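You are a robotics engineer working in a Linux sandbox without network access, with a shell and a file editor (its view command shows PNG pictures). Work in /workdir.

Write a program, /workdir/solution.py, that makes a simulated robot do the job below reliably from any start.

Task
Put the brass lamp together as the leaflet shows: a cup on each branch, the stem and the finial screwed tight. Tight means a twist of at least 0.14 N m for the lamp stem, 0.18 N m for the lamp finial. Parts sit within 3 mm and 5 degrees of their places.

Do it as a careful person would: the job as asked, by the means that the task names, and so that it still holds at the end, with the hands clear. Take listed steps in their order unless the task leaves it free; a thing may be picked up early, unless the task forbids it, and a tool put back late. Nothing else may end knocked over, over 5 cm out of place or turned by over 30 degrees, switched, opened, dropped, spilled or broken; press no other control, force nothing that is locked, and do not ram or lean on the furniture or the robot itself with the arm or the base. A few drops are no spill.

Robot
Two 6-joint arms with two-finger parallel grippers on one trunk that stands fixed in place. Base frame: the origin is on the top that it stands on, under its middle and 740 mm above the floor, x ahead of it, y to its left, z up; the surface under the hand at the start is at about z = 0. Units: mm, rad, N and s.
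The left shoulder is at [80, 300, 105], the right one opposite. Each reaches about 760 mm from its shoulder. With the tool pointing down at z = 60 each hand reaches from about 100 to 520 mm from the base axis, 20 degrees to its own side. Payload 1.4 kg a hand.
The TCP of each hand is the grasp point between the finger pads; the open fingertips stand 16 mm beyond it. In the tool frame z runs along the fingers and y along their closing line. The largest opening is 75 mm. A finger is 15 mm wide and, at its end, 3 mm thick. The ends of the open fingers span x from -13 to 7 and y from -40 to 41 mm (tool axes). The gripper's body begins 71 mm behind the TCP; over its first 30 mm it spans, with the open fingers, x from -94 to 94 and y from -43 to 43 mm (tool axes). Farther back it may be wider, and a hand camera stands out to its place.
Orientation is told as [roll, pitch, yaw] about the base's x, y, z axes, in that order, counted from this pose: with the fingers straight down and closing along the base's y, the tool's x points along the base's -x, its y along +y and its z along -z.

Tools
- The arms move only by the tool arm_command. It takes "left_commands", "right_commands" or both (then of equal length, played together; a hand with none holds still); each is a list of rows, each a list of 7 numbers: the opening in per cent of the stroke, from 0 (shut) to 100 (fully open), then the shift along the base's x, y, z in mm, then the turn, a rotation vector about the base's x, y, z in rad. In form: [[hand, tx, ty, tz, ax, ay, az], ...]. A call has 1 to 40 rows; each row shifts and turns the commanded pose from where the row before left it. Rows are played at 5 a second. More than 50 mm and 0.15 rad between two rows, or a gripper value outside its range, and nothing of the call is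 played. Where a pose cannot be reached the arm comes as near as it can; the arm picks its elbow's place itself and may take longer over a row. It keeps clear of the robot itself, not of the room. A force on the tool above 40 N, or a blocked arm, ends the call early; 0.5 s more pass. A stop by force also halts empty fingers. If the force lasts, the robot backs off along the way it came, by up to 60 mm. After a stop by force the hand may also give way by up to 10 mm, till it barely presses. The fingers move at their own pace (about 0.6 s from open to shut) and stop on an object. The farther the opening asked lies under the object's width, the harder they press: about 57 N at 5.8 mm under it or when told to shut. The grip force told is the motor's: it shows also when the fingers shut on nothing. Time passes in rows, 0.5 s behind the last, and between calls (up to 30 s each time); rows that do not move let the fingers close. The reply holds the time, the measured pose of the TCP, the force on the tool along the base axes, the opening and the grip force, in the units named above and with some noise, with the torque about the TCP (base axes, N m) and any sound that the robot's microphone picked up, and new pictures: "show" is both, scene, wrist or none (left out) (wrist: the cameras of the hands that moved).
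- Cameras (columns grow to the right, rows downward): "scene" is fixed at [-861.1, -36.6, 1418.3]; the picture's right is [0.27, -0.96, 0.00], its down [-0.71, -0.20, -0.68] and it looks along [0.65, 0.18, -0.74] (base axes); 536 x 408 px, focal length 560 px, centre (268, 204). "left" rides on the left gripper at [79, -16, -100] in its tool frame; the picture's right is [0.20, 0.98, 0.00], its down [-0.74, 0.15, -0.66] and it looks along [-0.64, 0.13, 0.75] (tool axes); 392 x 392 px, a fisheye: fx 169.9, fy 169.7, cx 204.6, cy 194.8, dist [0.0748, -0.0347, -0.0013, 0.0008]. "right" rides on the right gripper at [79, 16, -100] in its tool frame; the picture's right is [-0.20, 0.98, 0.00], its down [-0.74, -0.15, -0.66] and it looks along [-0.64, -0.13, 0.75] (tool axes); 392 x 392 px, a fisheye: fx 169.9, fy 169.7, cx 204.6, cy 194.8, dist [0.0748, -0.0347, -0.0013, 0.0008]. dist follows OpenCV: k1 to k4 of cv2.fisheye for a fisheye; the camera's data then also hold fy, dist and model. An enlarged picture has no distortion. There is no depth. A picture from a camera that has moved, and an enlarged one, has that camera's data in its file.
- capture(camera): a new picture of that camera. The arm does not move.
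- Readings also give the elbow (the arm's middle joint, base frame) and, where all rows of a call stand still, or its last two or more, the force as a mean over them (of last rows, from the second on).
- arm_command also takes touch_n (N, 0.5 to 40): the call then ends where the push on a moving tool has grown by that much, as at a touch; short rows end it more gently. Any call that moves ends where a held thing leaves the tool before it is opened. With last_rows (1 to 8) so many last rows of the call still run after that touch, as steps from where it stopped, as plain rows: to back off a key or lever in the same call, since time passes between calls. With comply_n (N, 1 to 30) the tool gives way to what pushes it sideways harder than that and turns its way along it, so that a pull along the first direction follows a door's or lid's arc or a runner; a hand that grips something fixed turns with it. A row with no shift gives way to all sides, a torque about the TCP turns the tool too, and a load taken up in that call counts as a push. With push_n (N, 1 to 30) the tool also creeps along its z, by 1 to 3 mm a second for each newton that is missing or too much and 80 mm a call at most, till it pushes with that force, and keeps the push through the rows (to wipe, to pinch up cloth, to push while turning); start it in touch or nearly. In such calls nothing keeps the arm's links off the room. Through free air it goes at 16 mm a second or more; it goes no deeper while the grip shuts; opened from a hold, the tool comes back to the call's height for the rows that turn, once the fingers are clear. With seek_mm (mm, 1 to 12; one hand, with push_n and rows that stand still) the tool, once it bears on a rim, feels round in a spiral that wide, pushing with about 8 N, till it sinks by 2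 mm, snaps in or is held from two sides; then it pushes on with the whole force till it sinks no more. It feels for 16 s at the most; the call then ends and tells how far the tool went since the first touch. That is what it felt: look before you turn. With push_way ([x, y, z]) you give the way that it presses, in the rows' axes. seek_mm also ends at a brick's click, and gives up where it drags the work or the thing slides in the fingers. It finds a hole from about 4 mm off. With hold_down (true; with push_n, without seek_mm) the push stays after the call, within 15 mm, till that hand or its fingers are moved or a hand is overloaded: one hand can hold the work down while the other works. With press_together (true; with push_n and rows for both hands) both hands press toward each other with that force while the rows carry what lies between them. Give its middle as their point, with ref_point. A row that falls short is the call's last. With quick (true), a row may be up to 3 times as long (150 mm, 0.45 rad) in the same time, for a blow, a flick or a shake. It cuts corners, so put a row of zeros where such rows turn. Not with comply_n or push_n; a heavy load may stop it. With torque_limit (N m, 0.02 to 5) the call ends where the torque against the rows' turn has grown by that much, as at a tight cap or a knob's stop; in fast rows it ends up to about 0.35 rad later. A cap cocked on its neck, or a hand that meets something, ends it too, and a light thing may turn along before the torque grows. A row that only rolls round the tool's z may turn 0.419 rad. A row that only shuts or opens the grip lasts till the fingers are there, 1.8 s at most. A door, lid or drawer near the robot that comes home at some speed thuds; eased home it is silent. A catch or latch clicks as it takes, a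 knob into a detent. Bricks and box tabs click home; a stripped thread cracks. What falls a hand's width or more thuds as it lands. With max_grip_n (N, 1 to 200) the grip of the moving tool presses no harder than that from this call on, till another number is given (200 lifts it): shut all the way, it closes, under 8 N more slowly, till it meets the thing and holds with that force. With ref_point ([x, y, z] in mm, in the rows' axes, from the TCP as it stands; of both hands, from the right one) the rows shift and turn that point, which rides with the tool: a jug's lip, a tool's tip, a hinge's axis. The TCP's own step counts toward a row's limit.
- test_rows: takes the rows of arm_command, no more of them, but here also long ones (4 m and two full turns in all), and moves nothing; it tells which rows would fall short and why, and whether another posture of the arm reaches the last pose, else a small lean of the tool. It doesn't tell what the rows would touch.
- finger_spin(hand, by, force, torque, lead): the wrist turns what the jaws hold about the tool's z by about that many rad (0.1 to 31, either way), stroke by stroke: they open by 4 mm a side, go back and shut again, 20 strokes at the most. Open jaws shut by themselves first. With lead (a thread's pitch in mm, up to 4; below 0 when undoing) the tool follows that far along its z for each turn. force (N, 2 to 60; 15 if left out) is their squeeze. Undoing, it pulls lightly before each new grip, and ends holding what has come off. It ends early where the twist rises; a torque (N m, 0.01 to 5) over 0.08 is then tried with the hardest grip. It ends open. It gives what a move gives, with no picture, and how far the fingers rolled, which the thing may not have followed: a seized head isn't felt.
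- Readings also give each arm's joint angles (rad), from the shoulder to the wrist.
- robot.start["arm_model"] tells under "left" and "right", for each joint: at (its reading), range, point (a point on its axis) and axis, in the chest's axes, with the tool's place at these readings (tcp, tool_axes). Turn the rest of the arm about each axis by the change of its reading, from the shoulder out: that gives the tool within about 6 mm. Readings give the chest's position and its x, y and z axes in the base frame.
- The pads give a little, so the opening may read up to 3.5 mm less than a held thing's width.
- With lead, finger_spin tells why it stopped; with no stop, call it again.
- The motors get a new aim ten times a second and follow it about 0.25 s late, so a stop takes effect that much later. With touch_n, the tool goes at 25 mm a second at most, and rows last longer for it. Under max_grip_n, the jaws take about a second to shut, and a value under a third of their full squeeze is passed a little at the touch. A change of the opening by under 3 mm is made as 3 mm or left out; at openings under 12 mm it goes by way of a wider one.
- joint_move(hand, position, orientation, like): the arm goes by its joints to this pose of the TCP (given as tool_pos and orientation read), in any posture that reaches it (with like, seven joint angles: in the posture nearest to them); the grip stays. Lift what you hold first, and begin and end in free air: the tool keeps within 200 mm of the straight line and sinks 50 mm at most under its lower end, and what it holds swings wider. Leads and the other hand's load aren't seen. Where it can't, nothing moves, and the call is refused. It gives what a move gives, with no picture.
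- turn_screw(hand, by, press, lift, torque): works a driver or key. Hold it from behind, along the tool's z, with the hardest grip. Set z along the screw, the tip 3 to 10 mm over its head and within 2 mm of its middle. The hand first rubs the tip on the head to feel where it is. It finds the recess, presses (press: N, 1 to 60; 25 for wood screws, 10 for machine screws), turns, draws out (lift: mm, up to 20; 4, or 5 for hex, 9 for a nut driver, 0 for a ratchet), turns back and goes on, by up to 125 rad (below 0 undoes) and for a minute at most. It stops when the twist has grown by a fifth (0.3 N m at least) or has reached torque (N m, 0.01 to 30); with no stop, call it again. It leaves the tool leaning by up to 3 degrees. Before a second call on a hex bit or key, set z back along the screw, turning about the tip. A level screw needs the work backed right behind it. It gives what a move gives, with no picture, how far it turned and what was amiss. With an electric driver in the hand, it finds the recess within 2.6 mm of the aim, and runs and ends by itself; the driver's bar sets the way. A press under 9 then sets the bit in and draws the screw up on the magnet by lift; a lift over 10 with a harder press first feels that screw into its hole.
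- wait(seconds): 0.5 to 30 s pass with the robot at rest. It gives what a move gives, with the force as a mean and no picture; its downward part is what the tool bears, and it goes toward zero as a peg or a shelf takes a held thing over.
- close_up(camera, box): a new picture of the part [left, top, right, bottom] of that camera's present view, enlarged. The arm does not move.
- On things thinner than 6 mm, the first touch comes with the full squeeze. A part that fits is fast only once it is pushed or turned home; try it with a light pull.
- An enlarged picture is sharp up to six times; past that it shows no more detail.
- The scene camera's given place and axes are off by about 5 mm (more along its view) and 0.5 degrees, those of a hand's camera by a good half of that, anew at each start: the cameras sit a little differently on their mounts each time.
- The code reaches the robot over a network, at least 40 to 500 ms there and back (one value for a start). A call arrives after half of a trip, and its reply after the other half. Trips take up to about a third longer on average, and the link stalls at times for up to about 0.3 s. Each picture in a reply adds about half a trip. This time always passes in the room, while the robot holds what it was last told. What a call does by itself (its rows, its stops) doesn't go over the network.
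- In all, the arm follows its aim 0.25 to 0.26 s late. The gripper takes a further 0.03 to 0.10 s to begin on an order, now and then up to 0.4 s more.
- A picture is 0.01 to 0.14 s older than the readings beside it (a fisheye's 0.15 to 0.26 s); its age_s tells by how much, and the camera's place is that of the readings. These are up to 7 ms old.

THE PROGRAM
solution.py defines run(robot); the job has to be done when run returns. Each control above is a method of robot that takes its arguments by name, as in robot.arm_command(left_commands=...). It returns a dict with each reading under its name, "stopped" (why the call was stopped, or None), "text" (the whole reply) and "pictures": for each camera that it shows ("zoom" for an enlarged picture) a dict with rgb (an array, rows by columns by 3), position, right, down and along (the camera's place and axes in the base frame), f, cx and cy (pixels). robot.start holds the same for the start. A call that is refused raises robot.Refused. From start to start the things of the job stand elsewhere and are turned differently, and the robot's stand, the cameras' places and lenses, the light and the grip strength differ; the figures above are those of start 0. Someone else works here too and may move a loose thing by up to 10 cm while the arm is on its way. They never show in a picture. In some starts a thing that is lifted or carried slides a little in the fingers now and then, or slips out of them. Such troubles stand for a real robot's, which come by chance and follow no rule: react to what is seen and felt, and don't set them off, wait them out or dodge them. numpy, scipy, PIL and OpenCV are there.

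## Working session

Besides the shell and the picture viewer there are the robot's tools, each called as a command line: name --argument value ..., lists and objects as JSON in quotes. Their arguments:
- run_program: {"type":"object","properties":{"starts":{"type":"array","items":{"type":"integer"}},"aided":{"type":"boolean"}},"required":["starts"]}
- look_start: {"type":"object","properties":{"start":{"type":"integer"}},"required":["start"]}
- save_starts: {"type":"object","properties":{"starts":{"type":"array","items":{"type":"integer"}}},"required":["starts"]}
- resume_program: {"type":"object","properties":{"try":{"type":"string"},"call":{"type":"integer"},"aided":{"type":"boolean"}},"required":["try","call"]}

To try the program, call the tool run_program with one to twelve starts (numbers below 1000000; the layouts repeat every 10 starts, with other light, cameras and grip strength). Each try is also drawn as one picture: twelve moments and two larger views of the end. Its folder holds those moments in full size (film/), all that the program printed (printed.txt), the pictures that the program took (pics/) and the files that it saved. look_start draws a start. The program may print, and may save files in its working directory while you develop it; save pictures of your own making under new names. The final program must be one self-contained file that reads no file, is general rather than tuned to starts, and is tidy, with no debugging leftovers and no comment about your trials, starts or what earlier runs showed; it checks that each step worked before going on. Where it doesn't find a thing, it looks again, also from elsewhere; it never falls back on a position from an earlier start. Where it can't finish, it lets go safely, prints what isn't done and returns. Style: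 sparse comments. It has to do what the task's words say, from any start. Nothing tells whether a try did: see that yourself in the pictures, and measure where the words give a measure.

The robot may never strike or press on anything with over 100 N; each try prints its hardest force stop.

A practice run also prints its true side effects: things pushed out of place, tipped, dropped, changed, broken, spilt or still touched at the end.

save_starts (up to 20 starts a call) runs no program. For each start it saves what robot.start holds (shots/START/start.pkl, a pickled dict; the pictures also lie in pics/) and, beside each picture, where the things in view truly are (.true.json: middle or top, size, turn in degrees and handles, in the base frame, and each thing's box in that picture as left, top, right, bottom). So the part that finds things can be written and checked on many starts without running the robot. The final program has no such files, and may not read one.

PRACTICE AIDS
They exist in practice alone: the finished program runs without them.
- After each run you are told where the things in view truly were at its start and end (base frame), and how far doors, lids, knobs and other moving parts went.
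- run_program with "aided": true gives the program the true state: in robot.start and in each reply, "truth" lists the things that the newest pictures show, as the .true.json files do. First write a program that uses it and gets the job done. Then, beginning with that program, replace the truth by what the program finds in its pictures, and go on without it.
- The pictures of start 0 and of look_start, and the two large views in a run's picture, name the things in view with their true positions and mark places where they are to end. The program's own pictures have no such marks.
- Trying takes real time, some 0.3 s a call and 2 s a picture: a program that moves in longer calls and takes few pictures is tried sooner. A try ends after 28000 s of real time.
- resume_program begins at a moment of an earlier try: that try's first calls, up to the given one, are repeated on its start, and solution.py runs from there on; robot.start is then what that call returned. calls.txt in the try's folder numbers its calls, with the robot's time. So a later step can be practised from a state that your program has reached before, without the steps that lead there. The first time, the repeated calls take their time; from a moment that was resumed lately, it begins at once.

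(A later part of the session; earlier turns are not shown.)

```bash
cd /workdir; cat src/a_geom.py src/b_parts.py src/c_vision.py
```

```text
"""Assembles the brass lamp: branches, cups, stem, drip dish, spacer, bowl, finial."""
import cv2
import numpy as np
from scipy.spatial import ConvexHull, cKDTree
from scipy.spatial.distance import cdist
from scipy.spatial.transform import Rotation

DEG = np.pi / 180
EX, EY, EZ = np.eye(3)


# ---------------------------------------------------------------- poses

def rot(vector):
    return cv2.Rodrigues(np.asarray(vector, float))[0]


def rotvec(matrix):
    return Rotation.from_matrix(matrix[:3, :3]).as_rotvec()


def rx(a):
    c, s = np.cos(a), np.sin(a)
    return np.array([[1, 0, 0], [0, c, -s], [0, s, c]])


def ry(a):
    c, s = np.cos(a), np.sin(a)
    return np.array([[c, 0, s], [0, 1, 0], [-s, 0, c]])


def rz(a):
    c, s = np.cos(a), np.sin(a)
    return np.array([[c, -s, 0], [s, c, 0], [0, 0, 1]])


def pose(R=None, p=(0, 0, 0)):
    T = np.eye(4)
    if R is not None:
        T[:3, :3] = R
    T[:3, 3] = p
    return T


def shift(x=0., y=0., z=0.):
    return pose(None, (x, y, z))


def inv(T):
    return pose(T[:3, :3].T, -T[:3, :3].T @ T[:3, 3])


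def apply(T, points):
    return np.asarray(points, float) @ T[:3, :3].T + T[:3, 3]


def twist(d):
    return pose(rot(d[3:]), d[:3])


def untwist(T):
    return np.r_[T[:3, 3], rotvec(T)]


def skew(v):
    return np.array([[0, -v[2], v[1]], [v[2], 0, -v[0]], [-v[1], v[0], 0]])


def adjoint(T):
    R = T[:3, :3]
    return np.block([[R, skew(T[:3, 3]) @ R], [np.zeros((3, 3)), R]])


def spread(mm, degrees):
    """Covariance of a twist."""
    return np.diag(np.r_[np.broadcast_to(mm, 3), np.broadcast_to(degrees, 3) * DEG] ** 2)


def norm(v):
    return np.linalg.norm(v, axis=-1)


def unit(v):
    v = np.asarray(v, float)
    return v / np.maximum(norm(v), 1e-9)[..., None]


def wrap(a):
    return (a + np.pi) % (2 * np.pi) - np.pi


def angle(a, b):
    return np.arctan2(norm(np.cross(a, b)), np.dot(a, b))


def swing(a, b):
    """The least rotation that takes direction a to b."""
    return rot(unit(np.cross(a, b)) * angle(a, b))


def heading(v):
    return np.arctan2(v[1], v[0])


# ---------------------------------------------------------------- shapes

SHARP = np.cos(32 * DEG)


class Lathe:
    """A turned solid; the profile (r, z) runs up its outside."""

    def __init__(self, profile, at=(0, 0, 0), step=2.):
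        self.profile, self.at = np.array(profile, float), np.array(at, float)
        a, b = self.profile[:-1], self.profile[1:]
        self.normals = unit((b - a)[:, ::-1] * [1, -1])
        edges, flanks = [], []
        closed = np.allclose(a[0], b[-1])
        for k in range(0 if closed else 1, len(a)):
            r, z = a[k]
            if r > .5:
                t = np.linspace(0, 2 * np.pi, max(16, int(step ** -1 * 2 * np.pi * np.ceil(r - .3))), endpoint=False)
                out = np.c_[np.cos(t), np.sin(t), 0 * t]
                faces = [out * n[0] + EZ * n[1] for n in (self.normals[k - 1], self.normals[k])]
                edges.append(np.stack([out * r + EZ * z + self.at, np.cross(EZ, out), *faces], 1))
        for k in np.flatnonzero(np.abs(self.normals[:, 0]) > .05):
            n = max(1, int(round(norm(b[k] - a[k]) / step)))
            flanks += [np.r_[a[k] + (b[k] - a[k]) * (i + .5) / n, self.normals[k]] for i in range(n)]
        self.edges, self.flanks = np.concatenate(edges), np.array(flanks)

    def outline(self, eye):
        """Points and normals where the line of sight grazes the flanks."""
        e = eye - self.at
        r, z, nr, nz = np.tile(self.flanks, (2, 1)).T
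        c = (r - nz * (e[2] - z) / nr) / max(np.hypot(e[0], e[1]), 1e-6)
        t = heading(e) + np.arccos(np.clip(c, -1, 1)) * np.repeat([1, -1], len(self.flanks))
        points = np.c_[r * np.cos(t), r * np.sin(t), z] + self.at
        return points, np.c_[nr * np.cos(t), nr * np.sin(t), nz], np.abs(c) < 1

    def hides(self, eye, points):
        e, d = eye - self.at, points - eye
        (r0, z0), (r1, z1) = self.profile[:-1].T, self.profile[1:].T
        flat = np.abs(z1 - z0) < 1e-3
        dz = np.where(np.abs(d[:, 2:]) < 1e-9, 1e-9, d[:, 2:])
        A, B, C = (d[:, :2] ** 2).sum(1)[:, None], (d[:, :2] @ e[:2])[:, None], e[:2] @ e[:2]
        t = (z0[flat] - e[2]) / dz
        rr = A * t * t + 2 * B * t + C
        hit = ((t > 0) & (t < 1) & ((rr - r0[flat] ** 2) * (rr - r1[flat] ** 2) < 0)).any(1)
        r0, z0, r1, z1 = r0[~flat], z0[~flat], r1[~flat], z1[~flat]
        k = (r1 - r0) / (z1 - z0)
        u, v = r0 + k * (e[2] - z0), k * dz
        a, b, c = A - v * v + 1e-12, B - u * v, C - u * u
        disc = b * b - a * c
        root = np.sqrt(np.maximum(disc, 0))
        for t in ((-b - root) / a, (-b + root) / a):
            z = e[2] + t * dz
            hit |= ((disc > 0) & (t > 0) & (t < 1) & ((z - z0) * (z - z1) < 0)).any(1)
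        return hit

    def triangles(self):
        t = np.linspace(0, 2 * np.pi, 21)
        r, z = self.profile.T[:, :, None]
        grid = np.stack([r * np.cos(t), r * np.sin(t), z + 0 * t], -1) + self.at
        a, b, c, d = grid[:-1, :-1], grid[:-1, 1:], grid[1:, 1:], grid[1:, :-1]
        return np.concatenate([np.stack(f, -2).reshape(-1, 3, 3) for f in ((a, b, c), (a, c, d))])


class Block:
    """A solid with flat faces, given as convex pieces; loops are the outlines of its side faces."""

    def __init__(self, pieces, loops=(), width=0., T=np.eye(4), step=2.):
        faces, edges = [], []
        for piece in pieces:
            piece = np.array(piece, float)
            if piece.shape[1] == 2:
                piece = np.array([(x, y, z) for x, z in piece for y in (-width / 2, width / 2)])
            hull = ConvexHull(piece := apply(T, piece))
            for corners, plane in zip(piece[hull.simplices], hull.equations):
                turn = np.cross(corners[1] - corners[0], corners[2] - corners[0]) @ plane[:3]
                faces.append(corners if turn > 0 else corners[::-1])
        for loop, w in loops:
            a = np.array([(x, 0, z) for x, z in loop], float)
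            along = np.roll(a, -1, 0) - a
            normals = np.cross(EY, unit(along))
            for k in range(len(a)):
                lines = [(a[k] + side * w / 2 * EY, along[k], normals[k], side * EY) for side in (-1, 1)]
                lines.append((a[k] - w / 2 * EY, w * EY, normals[k - 1], normals[k]))
                for start, run, n1, n2 in lines:
                    n = max(1, int(round(norm(run) / step)))
                    edges += [(start + run * (i + .5) / n, unit(run), n1, n2) for i in range(n)]
        self.faces = np.array(faces)
        self.edges = np.array(edges).reshape(-1, 4, 3) @ T[:3, :3].T
        self.edges[:, 0] += T[:3, 3]

    def hides(self, eye, points):
        f = self.faces - eye
        n = np.cross(f[:, 1] - f[:, 0], f[:, 2] - f[:, 0])
        offset = (n * f[:, 0]).sum(1)
        f, n, offset = f[offset < 0], n[offset < 0], offset[offset < 0]
        d = points - eye
        hit = d @ n.T < offset
        for k in range(3):
            hit &= d @ np.cross(f[:, k], f[:, k - 2]).T <= 0
        return hit.any(1)

    def triangles(self):
        return self.faces


class Shape:
    def __init__(self, *solids):
        self.solids = solids
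        self.edges = np.concatenate([s.edges for s in solids])
        self.faces = np.concatenate([s.triangles() for s in solids])
        corners = self.faces.reshape(-1, 3)
        self.hull = corners[ConvexHull(corners).vertices]
        self.middle = (corners.min(0) + corners.max(0)) / 2
        self.radius = norm(corners - self.middle).max()

    def surface(self, gap):
        """Points on the surface, about gap apart."""
        a, b, c = self.faces.transpose(1, 0, 2)
        counts = np.ceil(np.max([norm(b - a), norm(c - b), norm(a - c)], 0) / gap * 1.5 + 1e-6).astype(int)
        points = []
        for n in np.unique(counts):
            weights = np.array([(i, j, n - i - j) for i in range(n + 1) for j in range(n + 1 - i)]) / n
            points.append((weights @ self.faces[counts == n]).reshape(-1, 3))
        points = np.vstack(points)
        points = points[np.argsort(-norm(points - self.middle))]
        return points[np.unique(np.round(points / gap), axis=0, return_index=True)[1]]

    def hides(self, eye, points):
        hit = np.zeros(len(points), bool)
        d = unit(points - eye)
        near = np.flatnonzero(norm(np.cross(d, self.middle - eye)) < self.radius)
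        for solid in self.solids:
            near = near[~hit[near]]
            hit[near] = solid.hides(eye, points[near])
        return hit

    def candidates(self, eye):
        """Edge points, the normals of their sight planes, outward directions, use and contour flags."""
        p, t, n1, n2 = self.edges.transpose(1, 0, 2)
        v = eye - p
        front1, front2 = (n1 * v).sum(1) > 0, (n2 * v).sum(1) > 0
        m, out = unit(np.cross(v, t)), unit(n1 + n2)
        m *= np.where((m * out).sum(1) < 0, -1, 1)[:, None]
        contour = front1 != front2
        rows = [(p, m, out, contour | (front1 & front2 & ((n1 * n2).sum(1) < SHARP)), contour)]
        for solid in self.solids:
            if isinstance(solid, Lathe):
                p, n, ok = solid.outline(eye)
                rows.append((p, n, n, ok, ok))
        return [np.concatenate(column) for column in zip(*rows)]
# ---------------------------------------------------------------- the parts (mm; z up as assembled)

def box(x0, x1, z0, z1):
    return [(x0, z0), (x1, z0), (x1, z1), (x0, z1)]


DIM = dict(
    foot=[(0, 0), (66, 0), (66, 4.9), (60, 4.9), (60.5, 9), (56.8, 14.5), (39, 24.2), (25, 33), (15.1, 45), (11.5, 54.5),
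          (18.9, 58.8), (18.9, 62.8), (12.1, 67), (12.1, 83), (44, 83), (44, 87), (16, 87), (16, 109), (3.55, 109),
          (3.55, 117.9), (2.8, 119), (0, 119)],
    socket=[30, 9.82, 6, 7.25, 3.3, 87, 106.55],
    tab=[(-4.9, 0), (4.9, 0), (6.85, 3.3), (6.85, 41.9), (0, 51.9), (-6.85, 41.9), (-6.85, 3.3)],
    lower=[(6.85, 31.7), (17.3, 35.1), (21.2, 35.6), (25.5, 34.4), (28.2, 32), (40.2, 14.1), (44.3, 10.6), (50.9, 8.2),
           (68.3, 8.2), (73.8, 10.6), (77.8, 14.7), (80, 19.8), (80, 35)],
    upper=[(6.85, 39.4), (15.8, 42.5), (21.6, 43.1), (28.9, 41.2), (34.1, 36.6), (46, 19), (48.3, 17.1), (52, 15.5),
           (66.8, 15.5), (70.3, 17.2), (71.8, 19), (72.6, 21), (72.6, 35)],
    thick=[5.6],
    peg=[(0, 35), (11, 35), (11, 37.1), (3.55, 37.1), (3.55, 46), (2, 49.2), (0, 49.2)],
    pegx=[76.3],
    cup=[(0, 14), (4, 14), (4, 0), (11.9, 0), (11.9, 2.9), (7.9, 7), (7.8, 10.1), (18.4, 17.6), (21.6, 22.5), (22.75, 28),
         (22.75, 31.9), (20.15, 31.9), (20.15, 23.9), (13, 20), (0, 18)],
    dish=[(4.5, 0), (22, 0), (29.5, 1.9), (29.5, 10), (26.9, 10), (26.9, 5.6), (11.1, 5.6), (11.1, 10), (4.5, 10), (4.5, 0)],
    spacer=[(4.45, 0), (9, 0), (13.5, 2), (16.5, 5.5), (17.8, 11), (16.5, 16.5), (13.5, 20), (9, 22), (4.45, 22), (4.45, 0)],
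    bowl=[(4.45, 0), (20, 0), (39, 5), (47.9, 13.2), (47.9, 16.1), (45.35, 16.1), (41, 10.5), (33, 7), (11, 4), (11, 22.1),
          (4.45, 22.1), (4.45, 0)],
    stem=[(0, 14), (4, 14), (4, 1.5), (5.5, 0), (16, 0), (16, 12.1), (9, 19.1), (14.5, 34.2), (14.5, 52.4), (7.8, 66.6),
          (13.9, 72.6), (13.9, 75.7), (3.5, 75.7), (3.5, 137.5), (2.7, 138.8), (0, 138.8)],
    finial=[(0, 12), (4, 12), (4, 1.5), (5.5, 0), (13, 0), (13, 14), (8.1, 17.7), (6.9, 22), (12.2, 30), (10.6, 38), (.5, 58), (0, 58)],
)


def build(name, D=DIM):
    if name == 'foot':
        x, a, b, c, d, z0, z1 = D['socket']
        solids = [Lathe(D['foot'], step=3.)]
        for k in range(5):
            T = pose(rz(k * 72 * DEG)) @ pose(rx(90 * DEG), (x, 0, (z0 + z1) / 2))
            walls = [box(-a, -c, -b, b), box(c, a, -b, b), box(-c, c, -b, -d), box(-c, c, d, b)]
            solids.append(Block(walls, [(box(-a, a, -b, b), z1 - z0), (box(-c, c, -d, d)[::-1], z1 - z0)], z1 - z0, T))
        return Shape(*solids)
    if name == 'branch':
        tab, lower, upper, w = [list(map(tuple, D[k])) for k in ('tab', 'lower', 'upper')] + [D['thick'][0]]
        bar = [[lower[k], lower[k + 1], upper[k + 1], upper[k]] for k in range(len(lower) - 1)]
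        loop = tab[:3] + lower + upper[::-1] + tab[3:]
        return Shape(Block([tab] + bar, [(loop, w)], w), Lathe(D['peg'], (D['pegx'][0], 0, 0), 1.5))
    return Shape(Lathe(D[name]))


SHAPES = {name: build(name) for name in ('foot', 'branch', 'cup', 'dish', 'spacer', 'bowl', 'stem', 'finial')}


LEAFLET = Shape(Block([[(0, 0), (0, 5), (150, 266), (170, 0)]], width=420))
# ---------------------------------------------------------------- pictures

class View:
    """A picture with its camera; T is the camera's pose as told."""

    def __init__(self, picture):
        self.rgb = np.ascontiguousarray(picture['rgb'])
        self.h, self.w = self.rgb.shape[:2]
        self.f, self.centre = picture['f'], np.array([picture['cx'], picture['cy']])
        self.dist = picture.get('dist') if picture.get('model') == 'fisheye' else None
        u, _, v = np.linalg.svd(np.array([picture[k] for k in ('right', 'down', 'along')]).T)
        self.T = pose(u @ v, picture['position'])
        self._tensor, self._maps = None, {}

    def bend(self, t):
        return t * np.polyval([*self.dist[::-1], 1], t * t)

    def project(self, P):
        """Pixel indices of points given in the camera's frame."""
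        if self.dist is None:
            xy = P[..., :2] / np.maximum(P[..., 2:], 1.)
        else:
            xy = unit(P[..., :2]) * self.bend(np.arctan2(norm(P[..., :2]), P[..., 2]))[..., None]
        return self.f * xy + self.centre - .5

    def rays(self, pixels):
        xy = (np.asarray(pixels, float) + .5 - self.centre) / self.f
        if self.dist is None:
            return unit(np.concatenate([xy, np.ones_like(xy[..., :1])], -1))
        grid = np.linspace(0, 1.4, 141)
        t = np.interp(norm(xy), self.bend(grid), grid)[..., None]
        return np.concatenate([unit(xy) * np.sin(t), np.cos(t)], -1)

    def inside(self, u, border=3):
        return (u > border).all(-1) & (u < [self.w - 1 - border, self.h - 1 - border]).all(-1)

    def tensor(self):
        """Colour gradient tensor, relative to the local brightness."""
        if self._tensor is None:
            image = cv2.GaussianBlur(self.rgb.astype(np.float32), (0, 0), .8)
            level = cv2.GaussianBlur(image.mean(2), (0, 0), 8) + 40
            gx, gy = (cv2.Scharr(image, -1, *d) / (32 * level[..., None]) for d in ((1, 0), (0, 1)))
            self._tensor = np.dstack([(gx * gx).sum(2), (gx * gy).sum(2), (gy * gy).sum(2)])
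        return self._tensor

    def edge_maps(self, scale):
        """Edge strength in eight directions, on a grid coarser by scale."""
        if scale not in self._maps:
            xx, xy, yy = self.tensor().transpose(2, 0, 1)
            size = np.sqrt(xx + yy)
            sharp = np.maximum(size - .7 * cv2.GaussianBlur(size, (0, 0), 2.5) - .01, 0)
            strength, direction = sharp / (sharp + .03), np.arctan2(2 * xy, xx - yy)
            maps = []
            for k in range(8):
                m = strength * np.maximum(np.cos(direction - k * np.pi / 4), 0) ** 2
                m = cv2.dilate(m.astype(np.float32), np.ones((scale | 1, scale | 1), np.uint8))
                m = cv2.GaussianBlur(m, (0, 0), .6 * scale)[::scale, ::scale]
                maps.append(m - .5 * cv2.blur(m, (9, 9)))
            self._maps[scale] = np.array(maps)
        return self._maps[scale]

    def peaks(self, u, n, reach):
        """Offsets and strengths of the edges met along the normals n from the pixels u."""
        steps = np.arange(-reach - 1, reach + 2, dtype=np.float32)
        t = n[:, ::-1] * [-1, 1]
        tensor = 0
        for side in (-1.5, 0, 1.5):
            at = ((u + side * t)[:, None] + steps[:, None] * n[:, None]).astype(np.float32)
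            tensor = tensor + cv2.remap(self.tensor(), at, None, cv2.INTER_LINEAR) / 3
        c2, s2 = (n[:, :1] ** 2 - n[:, 1:] ** 2), 2 * n[:, :1] * n[:, 1:]
        g = np.sqrt(np.maximum((tensor[..., 0] - tensor[..., 2]) * c2 + 2 * tensor[..., 1] * s2, 0))
        a, b, c = g[:, :-2], g[:, 1:-1], g[:, 2:]
        curve = np.maximum(2 * b - a - c, 1e-9)
        offsets = steps[1:-1] + np.clip((c - a) / (2 * curve), -.5, .5)
        size = np.maximum(np.minimum(b, 5 * curve) - .015, 0)
        strength = np.where((b >= a) & (b > c), size / (size + .05), 0)
        best = np.argsort(-strength, 1)[:, :5]
        return np.take_along_axis(offsets, best, 1), np.take_along_axis(strength, best, 1)


def visible_edges(view, shape, T, others=()):
    """The edges of a shape at pose T (camera frame) that neither it nor the others hide."""
    eye = inv(T)[:3, 3]
    p, m, out, use, contour = shape.candidates(eye)
    P = apply(T, p)
    index = np.flatnonzero(use & (P[:, 2] > 15) & view.inside(view.project(P)))
    probe = p[index] + .25 * out[index] + .4 * unit(eye - p[index])
    seen = ~shape.hides(eye, probe)
    for other, S in others:
        back = inv(S)
        seen[seen] = ~other.hides(back[:3, 3], apply(back @ T, probe[seen]))
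    index = index[seen]
    return p[index], m[index], contour[index], index


def linearise(view, T, p, m):
    """Pixels, image normals and the pixel shift along them for a twist of the shape."""
    P, M = apply(T, p), m @ T[:3, :3].T
    gain = view.f / (P[:, 2] * norm(M[:, :2]))
    return view.project(P), unit(M[:, :2]), np.c_[m, np.cross(p, m)] * gain[:, None]


def slide(view, u, n, reach, scale):
    """Edge score for each shift of the pixels u within reach, and the grid's half width."""
    maps = view.edge_maps(scale)
    r = int(np.ceil(reach / scale))
    padded = np.pad(maps, ((0, 0), (r, r + 1), (r, r + 1)))
    channel = np.round(np.arctan2(n[:, 1], n[:, 0]) / (np.pi / 8)).astype(int) % 8
    score = np.zeros((2 * r + 1, 2 * r + 1), np.float32)
    for k, (x, y) in zip(channel, np.round(u / scale).astype(int)):
        score += padded[k, y:y + 2 * r + 1, x:x + 2 * r + 1]
    return score / max(len(u), 1), r


class Fit:
    """A shape's pose in the camera's frame, the information on its twist, and the share of edges found."""

    def __init__(self, T, info=np.zeros((6, 6)), quality=0., count=0):
        self.T, self.info, self.quality, self.count = T, info, quality, count


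def refine(view, shape, T, prior, cov, others=(), widths=(3., 2., 1.3, .9, .7)):
    stiffness = np.linalg.inv(cov)
    for width in widths:
        p, m, contour, _ = visible_edges(view, shape, T, others)
        if len(p) < 12:
            return Fit(T)
        u, n, J = linearise(view, T, p, m)
        offsets, strength = view.peaks(u, n, int(3 * width + 2))
        share = np.where(contour, 1., .6)
        away, d = untwist(inv(prior) @ T), np.zeros(6)
        for _ in range(6):
            w = strength * np.exp(-.5 * ((offsets - (J @ d)[:, None]) / width) ** 2)
            total = w.sum(1)
            weight = share * total / (total + .25) / (3 * width ** 2)
            info = J.T @ (J * weight[:, None])
            pull = J.T @ (weight * (w * offsets).sum(1) / (total + 1e-9))
            d = np.linalg.solve(info + stiffness, pull - stiffness @ away)
        T = T @ twist(d)
    found = w.max(1) / (w.max(1) + .15)
    return Fit(T, info, (share * found).sum() / share.sum(), len(p))


def fit(view, shape, prior, cov, others=(), tries=3):
    """Fits a shape near its prior pose (camera frame): a search over shifts, then all six freedoms."""
    p, m, _, _ = visible_edges(view, shape, prior, others)
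    if len(p) < 12:
        return Fit(prior)
    u, n, J = linearise(view, prior, p, m)
    centre = p.mean(0)
    P = apply(prior, centre)
    lever = prior[:3, :3] @ np.c_[np.eye(3), -skew(centre)]
    G = view.f / P[2] * np.c_[np.eye(2), -P[:2] / P[2]] @ lever
    S = G @ cov @ G.T
    gain = cov @ G.T @ np.linalg.inv(S)
    rest = cov - gain @ G @ cov
    blur = np.sqrt(((J @ rest) * J).sum(1).mean())
    reach = min(3 * np.sqrt(np.linalg.eigvalsh(S).max()), 150) + 2
    scale = int(np.clip(max(blur, reach / 30), 1, 4))
    pick = slice(None, None, 1 + len(u) // 500)
    score, r = slide(view, u[pick], n[pick], reach, scale)
    grid = np.dstack(np.meshgrid(*[np.arange(-r, r + 1) * scale] * 2))
    score = score * np.exp(-.02 * ((grid @ np.linalg.inv(S + 4 * np.eye(2))) * grid).sum(2))
    tops = (score >= cv2.dilate(score, np.ones((5, 5), np.uint8))) & (score >= .7 * score.max())
    starts = grid[tops][np.argsort(-score[tops])[:tries]]
    first = float(np.clip(blur, 1.5, 6))
    widths = [w for w in (6., 4., 2.8, 2.) if w < first * 1.3] + [1.4, 1., .7]
    fits = [refine(view, shape, prior @ twist(gain @ s), prior, cov, others, widths) for s in starts]
    return max(fits, key=lambda f: f.quality, default=Fit(prior))
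```

```bash
cd /workdir; cat src/d_body.py src/e_belief.py src/f_arm.py src/g_world.py
```

```text
# ---------------------------------------------------------------- the robot's build

SIDES = {'left': 1, 'right': -1}
DOWN = np.diag([-1., 1., -1.])
LOW = np.array([-2.583, -1.536, .26, -1.536, .33, -2.059])
HIGH = np.array([2.583, 2.059, 3.054, 1.536, 2.81, 2.059])
AXES = (2, 1, 1, 1, 0, 2)
ZEROS = np.array([0, 0, 1, 1, 1, 0]) * np.pi / 2
LINKS = np.array([(0, 0, 0), (20, 0, 0), (0, 0, 264), (245, 0, 60), (0, 0, -74), (0, 0, 0)])
TOOL = pose(DOWN, (-44, 0, -166.3))
STROKE = 75.


def chain(base, q):
    """The frames of the six links and the tool, for any array of joint angles."""
    q = np.asarray(q, float) - ZEROS
    c, s, T, frames = np.cos(q), np.sin(q), base, []
    for k, axis in enumerate(AXES):
        step = np.zeros(q.shape[:-1] + (4, 4))
        i, j = (axis + 1) % 3, (axis + 2) % 3
        step[..., axis, axis] = step[..., 3, 3] = 1
        step[..., i, i] = step[..., j, j] = c[..., k]
        step[..., j, i], step[..., i, j], step[..., :3, 3] = s[..., k], -s[..., k], LINKS[k]
        frames.append(T := T @ step)
    return np.stack(frames + [T @ TOOL], -3)


def solve(base, T):
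    """Joint angles for any array of tool poses; nan where out of reach."""
    W = inv(base) @ T @ inv(TOOL)
    x, y, z = np.moveaxis(W[..., :3, 3], -1, 0)
    turn = np.arctan2(y, x)
    c, s = np.cos(turn)[..., None], np.sin(turn)[..., None]
    ahead, aside = c * W[..., 0, :3] + s * W[..., 1, :3], c * W[..., 1, :3] - s * W[..., 0, :3]
    pitch = np.arctan2(ahead[..., 2], W[..., 2, 2])
    u, v = np.hypot(x, y) - 20 + 74 * np.sin(pitch), z + 74 * np.cos(pitch)
    forearm = np.hypot(245, 60)
    k = (u * u + v * v - 264 ** 2 - forearm ** 2) / (2 * 264 * forearm)
    bend = np.arccos(np.where(np.abs(k) < 1, k, np.nan))
    q1 = np.arctan2(u, v) - np.arctan2(forearm * np.sin(bend), 264 + forearm * k)
    q2 = bend + np.arctan2(60, 245)
    return np.stack([turn, q1, q2, pitch + np.pi - q1 - q2, np.arccos(np.clip(aside[..., 2], -1, 1)),
                     np.arctan2(aside[..., 0], aside[..., 1])], -1)


def leeway(q):
    """How far the joints are from their stops."""
    return np.nan_to_num(np.minimum(q - LOW, HIGH - q).min(-1), nan=-9)


def beads(a, b, radius, gap=None):
    """A row of balls (x, y, z, radius) from a to b."""
    n = int(np.ceil(norm(np.subtract(b, a)) / (gap or radius))) + 1
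    return np.c_[np.linspace(a, b, n), np.full(n, radius)]


def finger_balls():
    rows = []
    for z in (14.5, 12, 9, 5.5, 1.5, -3, -8, -14, -21, -29, -38, -50):
        r = np.interp(z, (-52, -10, 16), (10.5, 3.3, 1.5))
        back = np.interp(z, (-50, -40, -28, -10, 16), (-92, -53, -37, -20, 2.5))
        y = .04 * (16 - z) + r
        rows.append(beads((7.3 - r, y, z), (min(back + r, 7.3 - r), y, z), r, 1.5 * r + .5))
    return np.vstack(rows)


FINGER = finger_balls()
PALM = np.vstack([beads((-84, y, -71), (-2, y, -71), 12, 14) for y in (-30, -15, 0, 15, 30)]
                 + [beads((-44, 0, -100), (-44, 0, -165), 32, 22), beads((-80, -10, -92), (-80, 10, -92), 16)])
LIMBS = {0: beads((0, 0, -90), (12, 0, 0), 45, 30),
         1: np.vstack([beads((0, 0, 50), (0, 0, 220), 35, 28), beads((0, -14, 264), (0, 14, 264), 44)]),
         2: np.vstack([beads((20, 0, 55), (190, 0, 60), 34, 28), beads((245, -10, 60), (245, 10, 60), 38)]),
         3: np.vstack([beads((50, 0, -74), (66, 0, -74), 37), beads((20, 0, -25), (50, 0, -45), 30)])}
MAST = np.vstack([beads((0, 0, 10), (-5, 0, 50), 56), beads((-5, 0, 85), (-155, 0, 560), 30, 24)])


def hand_balls(opening, eye):
    """The fingers, the palm and the camera on its stalk, in the tool's frame."""
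    finger = FINGER + [0, opening / 2, 0, 0]
    box = eye + [6, 0, -7]
    return np.vstack([finger, finger * [1, -1, 1, 1], PALM, beads((-10, 0, -114), box, 8, 12), np.r_[box, 17]])


def moved(T, balls):
    """Balls carried by any array of poses."""
    centres = balls[:, :3] @ np.swapaxes(T[..., :3, :3], -1, -2) + T[..., None, :3, 3]
    return np.concatenate([centres, np.broadcast_to(balls[:, 3:], centres.shape[:-1] + (1,))], -1)


class Balls:
    """Balls as something that blocks the view."""

    def __init__(self, balls):
        self.balls = balls

    def hides(self, eye, points):
        c, d = self.balls[:, :3] - eye, points - eye
        length = norm(d)[:, None]
        along = np.clip(unit(d) @ c.T, 0, length)
        miss = (c * c).sum(1) - 2 * along * (unit(d) @ c.T) + along ** 2
        return ((miss < self.balls[:, 3] ** 2) & (along < length) & (norm(c) > self.balls[:, 3] + 12)).any(1)
# ---------------------------------------------------------------- what is believed about poses

class Belief:
    """One Kalman filter over the poses of things, of the cameras and the arms' errors."""

    def __init__(self):
        self.P, self.members = np.zeros((0, 0)), []

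    def add(self, member, cov):
        n = len(self.P)
        self.members.append(member)
        self.P = np.pad(self.P, (0, len(cov)))
        self.P[n:, n:] = cov
        return slice(n, len(self.P))

    def relative(self, a, b):
        """The pose of b in a (None: the table's frame) and its Jacobian."""
        if a is None:
            return b.T, adjoint(inv(b.T)) @ b.jacobian()
        return inv(a.T) @ b.T, adjoint(inv(b.T)) @ (b.jacobian() - a.jacobian())

    def expect(self, a, b):
        T, H = self.relative(a, b)
        return T, H @ self.P @ H.T

    def absorb(self, a, b, best, info, noise):
        """Takes in a fit whose most likely pose, under the expectation widened by noise, is best."""
        total = np.zeros(len(self.P))
        for _ in range(3):
            T, H = self.relative(a, b)
            S = H @ self.P @ H.T + noise
            K = self.P @ H.T @ np.linalg.inv(S)
            step = K @ (untwist(inv(T) @ best) + H @ total) - total
            total += step
            for member in self.members:
                member.nudge(step[member.index])
        self.P -= K @ (S - np.linalg.inv(np.linalg.inv(S) + info)) @ K.T
        self.P = (self.P + self.P.T) / 2

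    def measure(self, a, b, seen, info):
        noise = spread(.02, .02)
        T, S = self.expect(a, b)
        d = np.linalg.solve(np.linalg.inv(S + noise) + info, info @ untwist(inv(T) @ seen))
        self.absorb(a, b, T @ twist(d), info, noise)


class Frame:
    """An uncertain pose, fixed to a parent frame or to the table."""

    def __init__(self, belief, parent, local, cov):
        self.belief, self.parent, self.local = belief, parent, local
        self.index = belief.add(self, cov)

    @property
    def T(self):
        return self.parent.T @ self.local if self.parent else self.local

    def nudge(self, d):
        self.local = self.local @ twist(d)

    def jacobian(self):
        J = self.parent.jacobian() if self.parent else np.zeros((6, len(self.belief.P)))
        J[:, self.index] += adjoint(self.T)
        return J

    def loosen(self, cov):
        self.belief.P[self.index, self.index] += cov

    def reset(self, parent, local, cov):
        self.parent, self.local = parent, local
        self.belief.P[self.index] = self.belief.P[:, self.index] = 0
        self.loosen(cov)

    def attach(self, parent, cov):
        """Stays where it is, but rides on parent from now on."""
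        self.local, H = self.belief.relative(parent, self)
        self.parent, P = parent, self.belief.P
        P[self.index] = H @ P
        P[:, self.index] = P @ H.T
        self.loosen(cov)
# ---------------------------------------------------------------- an arm

WANDER = np.array([.07, .06, .06, .1, .1, .1]) * DEG


class Arm:
    """Readings, commands and the errors between the read and the true pose of one arm."""

    def __init__(self, robot, belief, side):
        self.robot, self.belief, self.side = robot, belief, side
        self.told_base = shift(60, 300 * SIDES[side], 105)
        self.base = Frame(belief, None, self.told_base, spread((10, 5, 4), (.5, .7, .4)))
        self.errors = np.zeros(18)
        self.errors[9:11] = .5 * DEG
        sizes = np.r_[.4, .6, .6, 3.5, 2, 2.5, 0, .25, .2, .3, .35, .2] * DEG
        self.index = belief.add(self, np.diag(np.r_[sizes, WANDER] ** 2))
        self.q, self.held = None, None
        self.note(robot.start)
        self.aim, self.opening = self.read.copy(), self.width
        self.view = View(robot.start['pictures'][side])
        self.mount = inv(self.read) @ self.view.T
        self.camera = Frame(belief, self, self.mount, spread(2.5, .4))

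    def nudge(self, d):
        self.errors += d

    def weight(self, frames):
        """The torque of the hand's weight about each joint (N m)."""
        hand = frames[..., 6:, :3, :] @ [-44, 0, -90, 1]
        lever = hand - frames[..., :6, :3, 3]
        axes = np.stack([frames[..., k, :3, axis] for k, axis in enumerate(AXES)], -2)
        return (np.cross(lever, [0, 0, -.01]) * axes).sum(-1)

    def offsets(self, q):
        e = self.errors
        return e[:6] + e[6:12] * self.weight(chain(self.told_base, q)) + e[12:]

    def frames(self, q):
        """The true frames of the links at the joint readings q."""
        return chain(self.base.T, q + self.offsets(q))

    def joints(self, T):
        """The joint readings at which the tool truly has the pose T."""
        true = solve(self.base.T, T)
        return true - self.offsets(true - self.errors[:6])

    @property
    def T(self):
        return self.frames(self.q)[6]

    def jacobian(self):
        frames = self.frames(self.q)
        axes = np.array([frames[k, :3, axis] for k, axis in enumerate(AXES)])
        screws = np.c_[np.cross(frames[:6, :3, 3], axes), axes].T
        J = self.base.jacobian()
        J[:, self.index] = np.c_[screws, screws * self.weight(frames), screws]
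        return J

    def balls(self, q, opening):
        """The hand and the links as balls, for any array of joint readings."""
        frames = self.frames(q)
        hand = moved(frames[..., 6, :, :], hand_balls(opening, self.mount[:3, 3]))
        return np.concatenate([hand] + [moved(frames[..., k, :, :], b) for k, b in LIMBS.items()], -2)

    def set_read(self, T):
        q = solve(self.told_base, T)
        if np.isnan(q).any():
            return
        if self.q is not None:
            travel = np.abs(q - self.q)
            keep = np.exp(-travel / .3 - norm(travel) / 2)
            P, part = self.belief.P, slice(self.index.stop - 6, self.index.stop)
            self.errors[12:] *= keep
            P[part] *= keep[:, None]
            P[:, part] *= keep
            P[part, part] += np.diag(WANDER ** 2 * (1 - keep ** 2))
        self.read, self.q = T, q

    def note(self, reply):
        reading = {key[len(self.side) + 1:]: value for key, value in reply.items() if key.startswith(self.side + '_')}
        self.set_read(pose(Rotation.from_euler('xyz', reading['orientation']).as_matrix() @ DOWN, reading['tool_pos']))
        self.width, self.squeeze = reading['grip_width'], reading['gripper_force']
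        self.force = np.array(reading.get('mean force', reading['contact_force']))
        self.torque = np.array(reading['wrist_torque'])

    def play(self, poses, rest=0, trust=.5, **options):
        """Commands the read poses, a row each; tells why the call was stopped, if it was."""
        poses = list(poses) or [self.aim]
        poses += poses[-1:] * rest
        for first in range(0, len(poses), 40):
            rows, last = [], self.aim
            for T in poses[first:first + 40]:
                step = np.r_[T[:3, 3] - last[:3, 3], rotvec(T[:3, :3] @ last[:3, :3].T)]
                rows.append([float(np.clip(100 * self.opening / STROKE, 0, 100))] + step.tolist())
                last = T
            self.reply = self.robot.arm_command(**{self.side + '_commands': rows}, **options)
            self.note(self.reply)
            self.aim = last
            if self.reply['stopped']:
                self.aim = self.read.copy()
                return self.reply['stopped']
        lag = untwist(inv(self.aim) @ self.read)
        self.aim = self.aim @ twist(lag * trust * np.repeat([1, .5], 3))

    def follow(self, path, mm=40., rad=.12, **options):
        """Runs through joint readings along straight joint moves, easing in and out."""
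        path = np.vstack([solve(self.told_base, self.aim), path])
        if np.isnan(path[0]).any():
            path[0] = self.q
        dense = densify(path, .01)
        T = chain(self.told_base, dense)[:, 6]
        turn = norm(Rotation.from_matrix(T[1:, :3, :3] @ T[:-1, :3, :3].transpose(0, 2, 1)).as_rotvec())
        cost = np.max([norm(np.diff(T[:, :3, 3], axis=0)) / mm, turn / rad, np.abs(np.diff(dense, axis=0)).max(1) / .15], 0)
        length = np.r_[0, np.cumsum(cost + 1e-9)]
        ramp = np.arange(1, int(length[-1]) + 3.)
        pace = np.minimum(1, .4 * np.minimum(ramp, ramp[::-1]))
        while pace.sum() < length[-1]:
            pace = np.insert(pace, len(pace) // 2, 1.)
        marks = np.cumsum(pace) / pace.sum() * length[-1]
        q = np.array([np.interp(marks, length, column) for column in dense.T]).T
        return self.play(chain(self.told_base, q)[:, 6], **options)

    def glide(self, T, mm=8., rad=.05, **options):
        """Moves the tool in a straight line to the true pose T."""
        q = self.joints(T)
        if leeway(q) < -.02:
            return 'out of reach'
        goal = chain(self.told_base, q)[6]
        d = untwist(inv(self.aim) @ goal)
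        n = int(np.ceil(max(norm(d[:3]) / mm, norm(d[3:]) / rad, 1e-3)))
        return self.play([self.aim @ twist(d * k / n) for k in range(1, n + 1)], **options)

    def grip(self, opening, **options):
        self.opening = opening
        return self.play([], trust=0, **options)


def densify(path, step):
    counts = np.ceil(np.abs(np.diff(path, axis=0)).max(1) / step + 1e-9).astype(int)
    return np.vstack([path[:1]] + [np.linspace(a, b, n + 1)[1:] for a, b, n in zip(path, path[1:], counts)])
# ---------------------------------------------------------------- the room

SURFACE = {kind: shape.surface(2.) for kind, shape in SHAPES.items()}
CARGO = {kind: np.pad(shape.surface(5.), ((0, 0), (0, 1))) for kind, shape in SHAPES.items()}


class Thing(Frame):
    def __init__(self, belief, kind, T, cov):
        super().__init__(belief, None, T, cov)
        self.kind, self.fitted = kind, False

    @property
    def shape(self):
        return SHAPES[self.kind]

    @property
    def middle(self):
        return apply(self.T, self.shape.middle)


class World:
    def __init__(self, robot):
        self.robot, self.belief = robot, Belief()
        self.arms = {side: Arm(robot, self.belief, side) for side in SIDES}
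        self.view = View(robot.start['pictures']['scene'])
        self.camera = Frame(self.belief, None, self.view.T, spread((5, 5, 9), .55))
        self.things, self.planes, self.props = [], [], []

    def enlarge(self, arm, points, border=.12):
        """A close-up of these points from an arm's camera or (None) the scene's."""
        eye = arm or self
        u = eye.view.project(apply(inv(eye.camera.T), points)) + .5
        size = np.array([eye.view.w, eye.view.h])
        low, high = np.clip(u.min(0), 0, size), np.clip(u.max(0), 0, size)
        half = np.clip(((high - low) / size).max() * (.5 + border), 1 / 14, .5) * size
        middle = np.clip((low + high) / 2, half, size - half)
        reply = self.robot.close_up(camera=arm.side if arm else 'scene', box=np.r_[middle - half, middle + half].tolist())
        view = View(reply['pictures']['zoom'])
        if arm:
            arm.set_read(view.T @ inv(arm.mount))
        return view

    def blockers(self, camera, thing):
        """What may stand between a camera and a thing."""
        back, eye = inv(camera.T), camera.T[:3, 3]
        ray = unit(thing.middle - eye)
        others = [(t.shape, back @ t.T) for t in self.things if t is not thing
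                  and norm(np.cross(t.middle - eye, ray)) < t.shape.radius + thing.shape.radius]
        balls = np.vstack([arm.balls(arm.q, arm.width) for arm in self.arms.values()])
        near = norm(np.cross(balls[:, :3] - eye, ray)) < balls[:, 3] + thing.shape.radius
        return others + [(Balls(balls[near] + [0, 0, 0, .7]), back)]

    def study(self, arm, view, thing, least=.42):
        """Fits a thing in a picture and takes the fit in, if it is good."""
        camera = (arm or self).camera
        prior, cov = self.belief.expect(camera, thing)
        sight = np.r_[inv(prior)[:3, 3], 0, 0, 0]
        noise = spread(.12, .12) + np.outer(sight, sight) * (.003 if arm else .006) ** 2
        found = fit(view, thing.shape, prior, cov + noise, self.blockers(camera, thing))
        d = untwist(inv(prior) @ found.T)
        found.surprise = np.sqrt(d @ np.linalg.solve(cov + noise, d))
        found.good = found.quality > least and found.surprise < 6
        trace('study', self, arm, view, thing, prior, found)
        if found.good:
            self.belief.absorb(camera, thing, found.T, found.info, noise)
        return found

    def outline(self, arm, thing):
        """Points that enclose a thing, wherever it may be."""
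        _, cov = self.belief.expect((arm or self).camera, thing)
        doubt = 2 * np.sqrt(np.diag(cov)[:3].max())
        hull = thing.shape.hull
        return apply(thing.T, hull + doubt * unit(hull - thing.shape.middle))

    def look(self, arm, *things, points=None):
        view = self.enlarge(arm, np.vstack([self.outline(arm, t) for t in things]) if points is None else points)
        return [self.study(arm, view, t).good for t in things]


class Space:
    """Tells how far an arm, with what it holds, stays clear of the rest."""

    def __init__(self, world, arm, without=(), extra=()):
        self.arm, self.planes = arm, world.planes
        things = [t for t in world.things if t not in without and t is not arm.held]
        self.parts = cKDTree(np.vstack([apply(t.T, SURFACE[t.kind]) for t in things] + list(extra) + [[0, 0, -999]]))
        self.props = cKDTree(np.vstack(world.props + [[0, 0, -999]]))
        other, = [a for a in world.arms.values() if a is not arm]
        self.balls = np.vstack([other.balls(other.q, other.width), MAST])

    def gap(self, balls, far=30.):
        """The clearance of any array of sets of balls, up to far."""
        centres, radii = balls[..., :3], balls[..., 3]
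        gaps = np.minimum(centres[..., 2] - radii + 1.5, far)
        for plane in self.planes:
            gaps = np.minimum(gaps, centres @ plane[:3] + plane[3] - radii)
        for group in (radii < 6, radii >= 6):
            if group.any():
                reach = radii[group].max() + far
                for tree, doubt in ((self.parts, 0), (self.props, 4)):
                    d = tree.query(centres[group], distance_upper_bound=reach + doubt)[0]
                    gaps[group] = np.minimum(gaps[group], d - radii[group] - doubt)
        flat = centres.reshape(-1, 3)
        low, high = flat.min(0) - 50 - far, flat.max(0) + 50 + far
        near = self.balls[((self.balls[:, :3] + self.balls[:, 3:] > low) & (self.balls[:, :3] - self.balls[:, 3:] < high)).all(1)]
        if len(near):
            d = cdist(flat, near[:, :3]) - near[:, 3]
            gaps = np.minimum(gaps, d.min(1).reshape(radii.shape) - radii - 8)
        return gaps.min(-1)

    def clearance(self, q, opening, cargo=None, far=30.):
        """The clearance at joint readings q; cargo are balls in the tool's frame."""
        arm, q = self.arm, np.atleast_2d(q)
        frames = arm.frames(q)
        hand = hand_balls(opening, arm.mount[:3, 3])
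        balls = moved(frames[:, 6], hand if cargo is None else np.vstack([hand, cargo]))
        limbs = {k: moved(frames[:, k], b) for k, b in LIMBS.items()}
        gaps = self.gap(np.concatenate([balls, limbs[1], limbs[2], limbs[3]], 1), far)
        coarse = np.concatenate([balls[:, :2 * len(FINGER):7], balls[:, 2 * len(FINGER):len(hand)], balls[:, len(hand)::9]], 1)
        coarse = coarse[:, coarse[0, :, 3] < 30]
        own = np.concatenate([limbs[0], limbs[1], limbs[2][:, :-2]], 1)
        d = norm(coarse[:, :, None, :3] - own[:, None, :, :3]) - coarse[:, :, None, 3] - own[:, None, :, 3]
        return np.minimum(gaps, 4 * (d.min((1, 2)) - 5))


def cargo_of(thing, grip):
    return moved(grip, CARGO[thing.kind])


def find_path(space, start, goal, opening, cargo, margin=14.):
    """A list of joint readings from start to goal that keeps clear, or None."""
    ends = np.array([start, goal])
    tight = np.minimum(space.clearance(ends, opening, cargo) - .5, margin)

    def free(a, b):
        q = densify(np.array([a, b]), .035)
        away = np.abs(q[:, None] - ends).max(2)
        need = np.minimum((tight + 40 * np.maximum(away - .03, 0)).min(1), margin)
        return all((space.clearance(q[k::3], opening, cargo, margin) >= need[k::3]).all() for k in range(min(3, len(q))))

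    def shorten(path):
        k = 0
        while k < len(path) - 2:
            far = next((j for j in range(len(path) - 1, k + 1, -1) if free(path[k], path[j])), k + 1)
            path, k = path[:k + 1] + path[far:], k + 1
        return path

    if free(start, goal):
        return [start, goal]
    for back, up in ((.15, .1), (.3, .25), (.55, .45)):
        lifted = np.clip(ends + [0, -back, back - up, up * .5, 0, 0], LOW + .05, HIGH - .05)
        if free(start, lifted[0]) and free(lifted[1], goal) and free(*lifted):
            return shorten([start, *lifted, goal])
    rng = np.random.default_rng(0)
    trees = [[[start]], [[goal]]]
    for n in range(260):
        grown, other = trees[n % 2], trees[1 - n % 2]
        aim = ends[rng.integers(2)] + rng.normal(size=6) * [.5, .4, .4, .6, .5, .7] * rng.uniform(.2, 1.5) - [0, .2, 0, 0, 0, 0]
        aim = np.clip(aim, LOW + .05, HIGH - .05)
        branch = min(grown, key=lambda b: norm(b[-1] - aim))
        aim = branch[-1] + (aim - branch[-1]) * min(1, rng.uniform(.2, .8) / norm(aim - branch[-1]))
        if free(branch[-1], aim):
            grown.append(branch + [aim])
            mate = min(other, key=lambda b: norm(b[-1] - aim))
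            if free(aim, mate[-1]):
                path = grown[-1] + mate[::-1]
                return shorten(path[::-1] if n % 2 else path)
```

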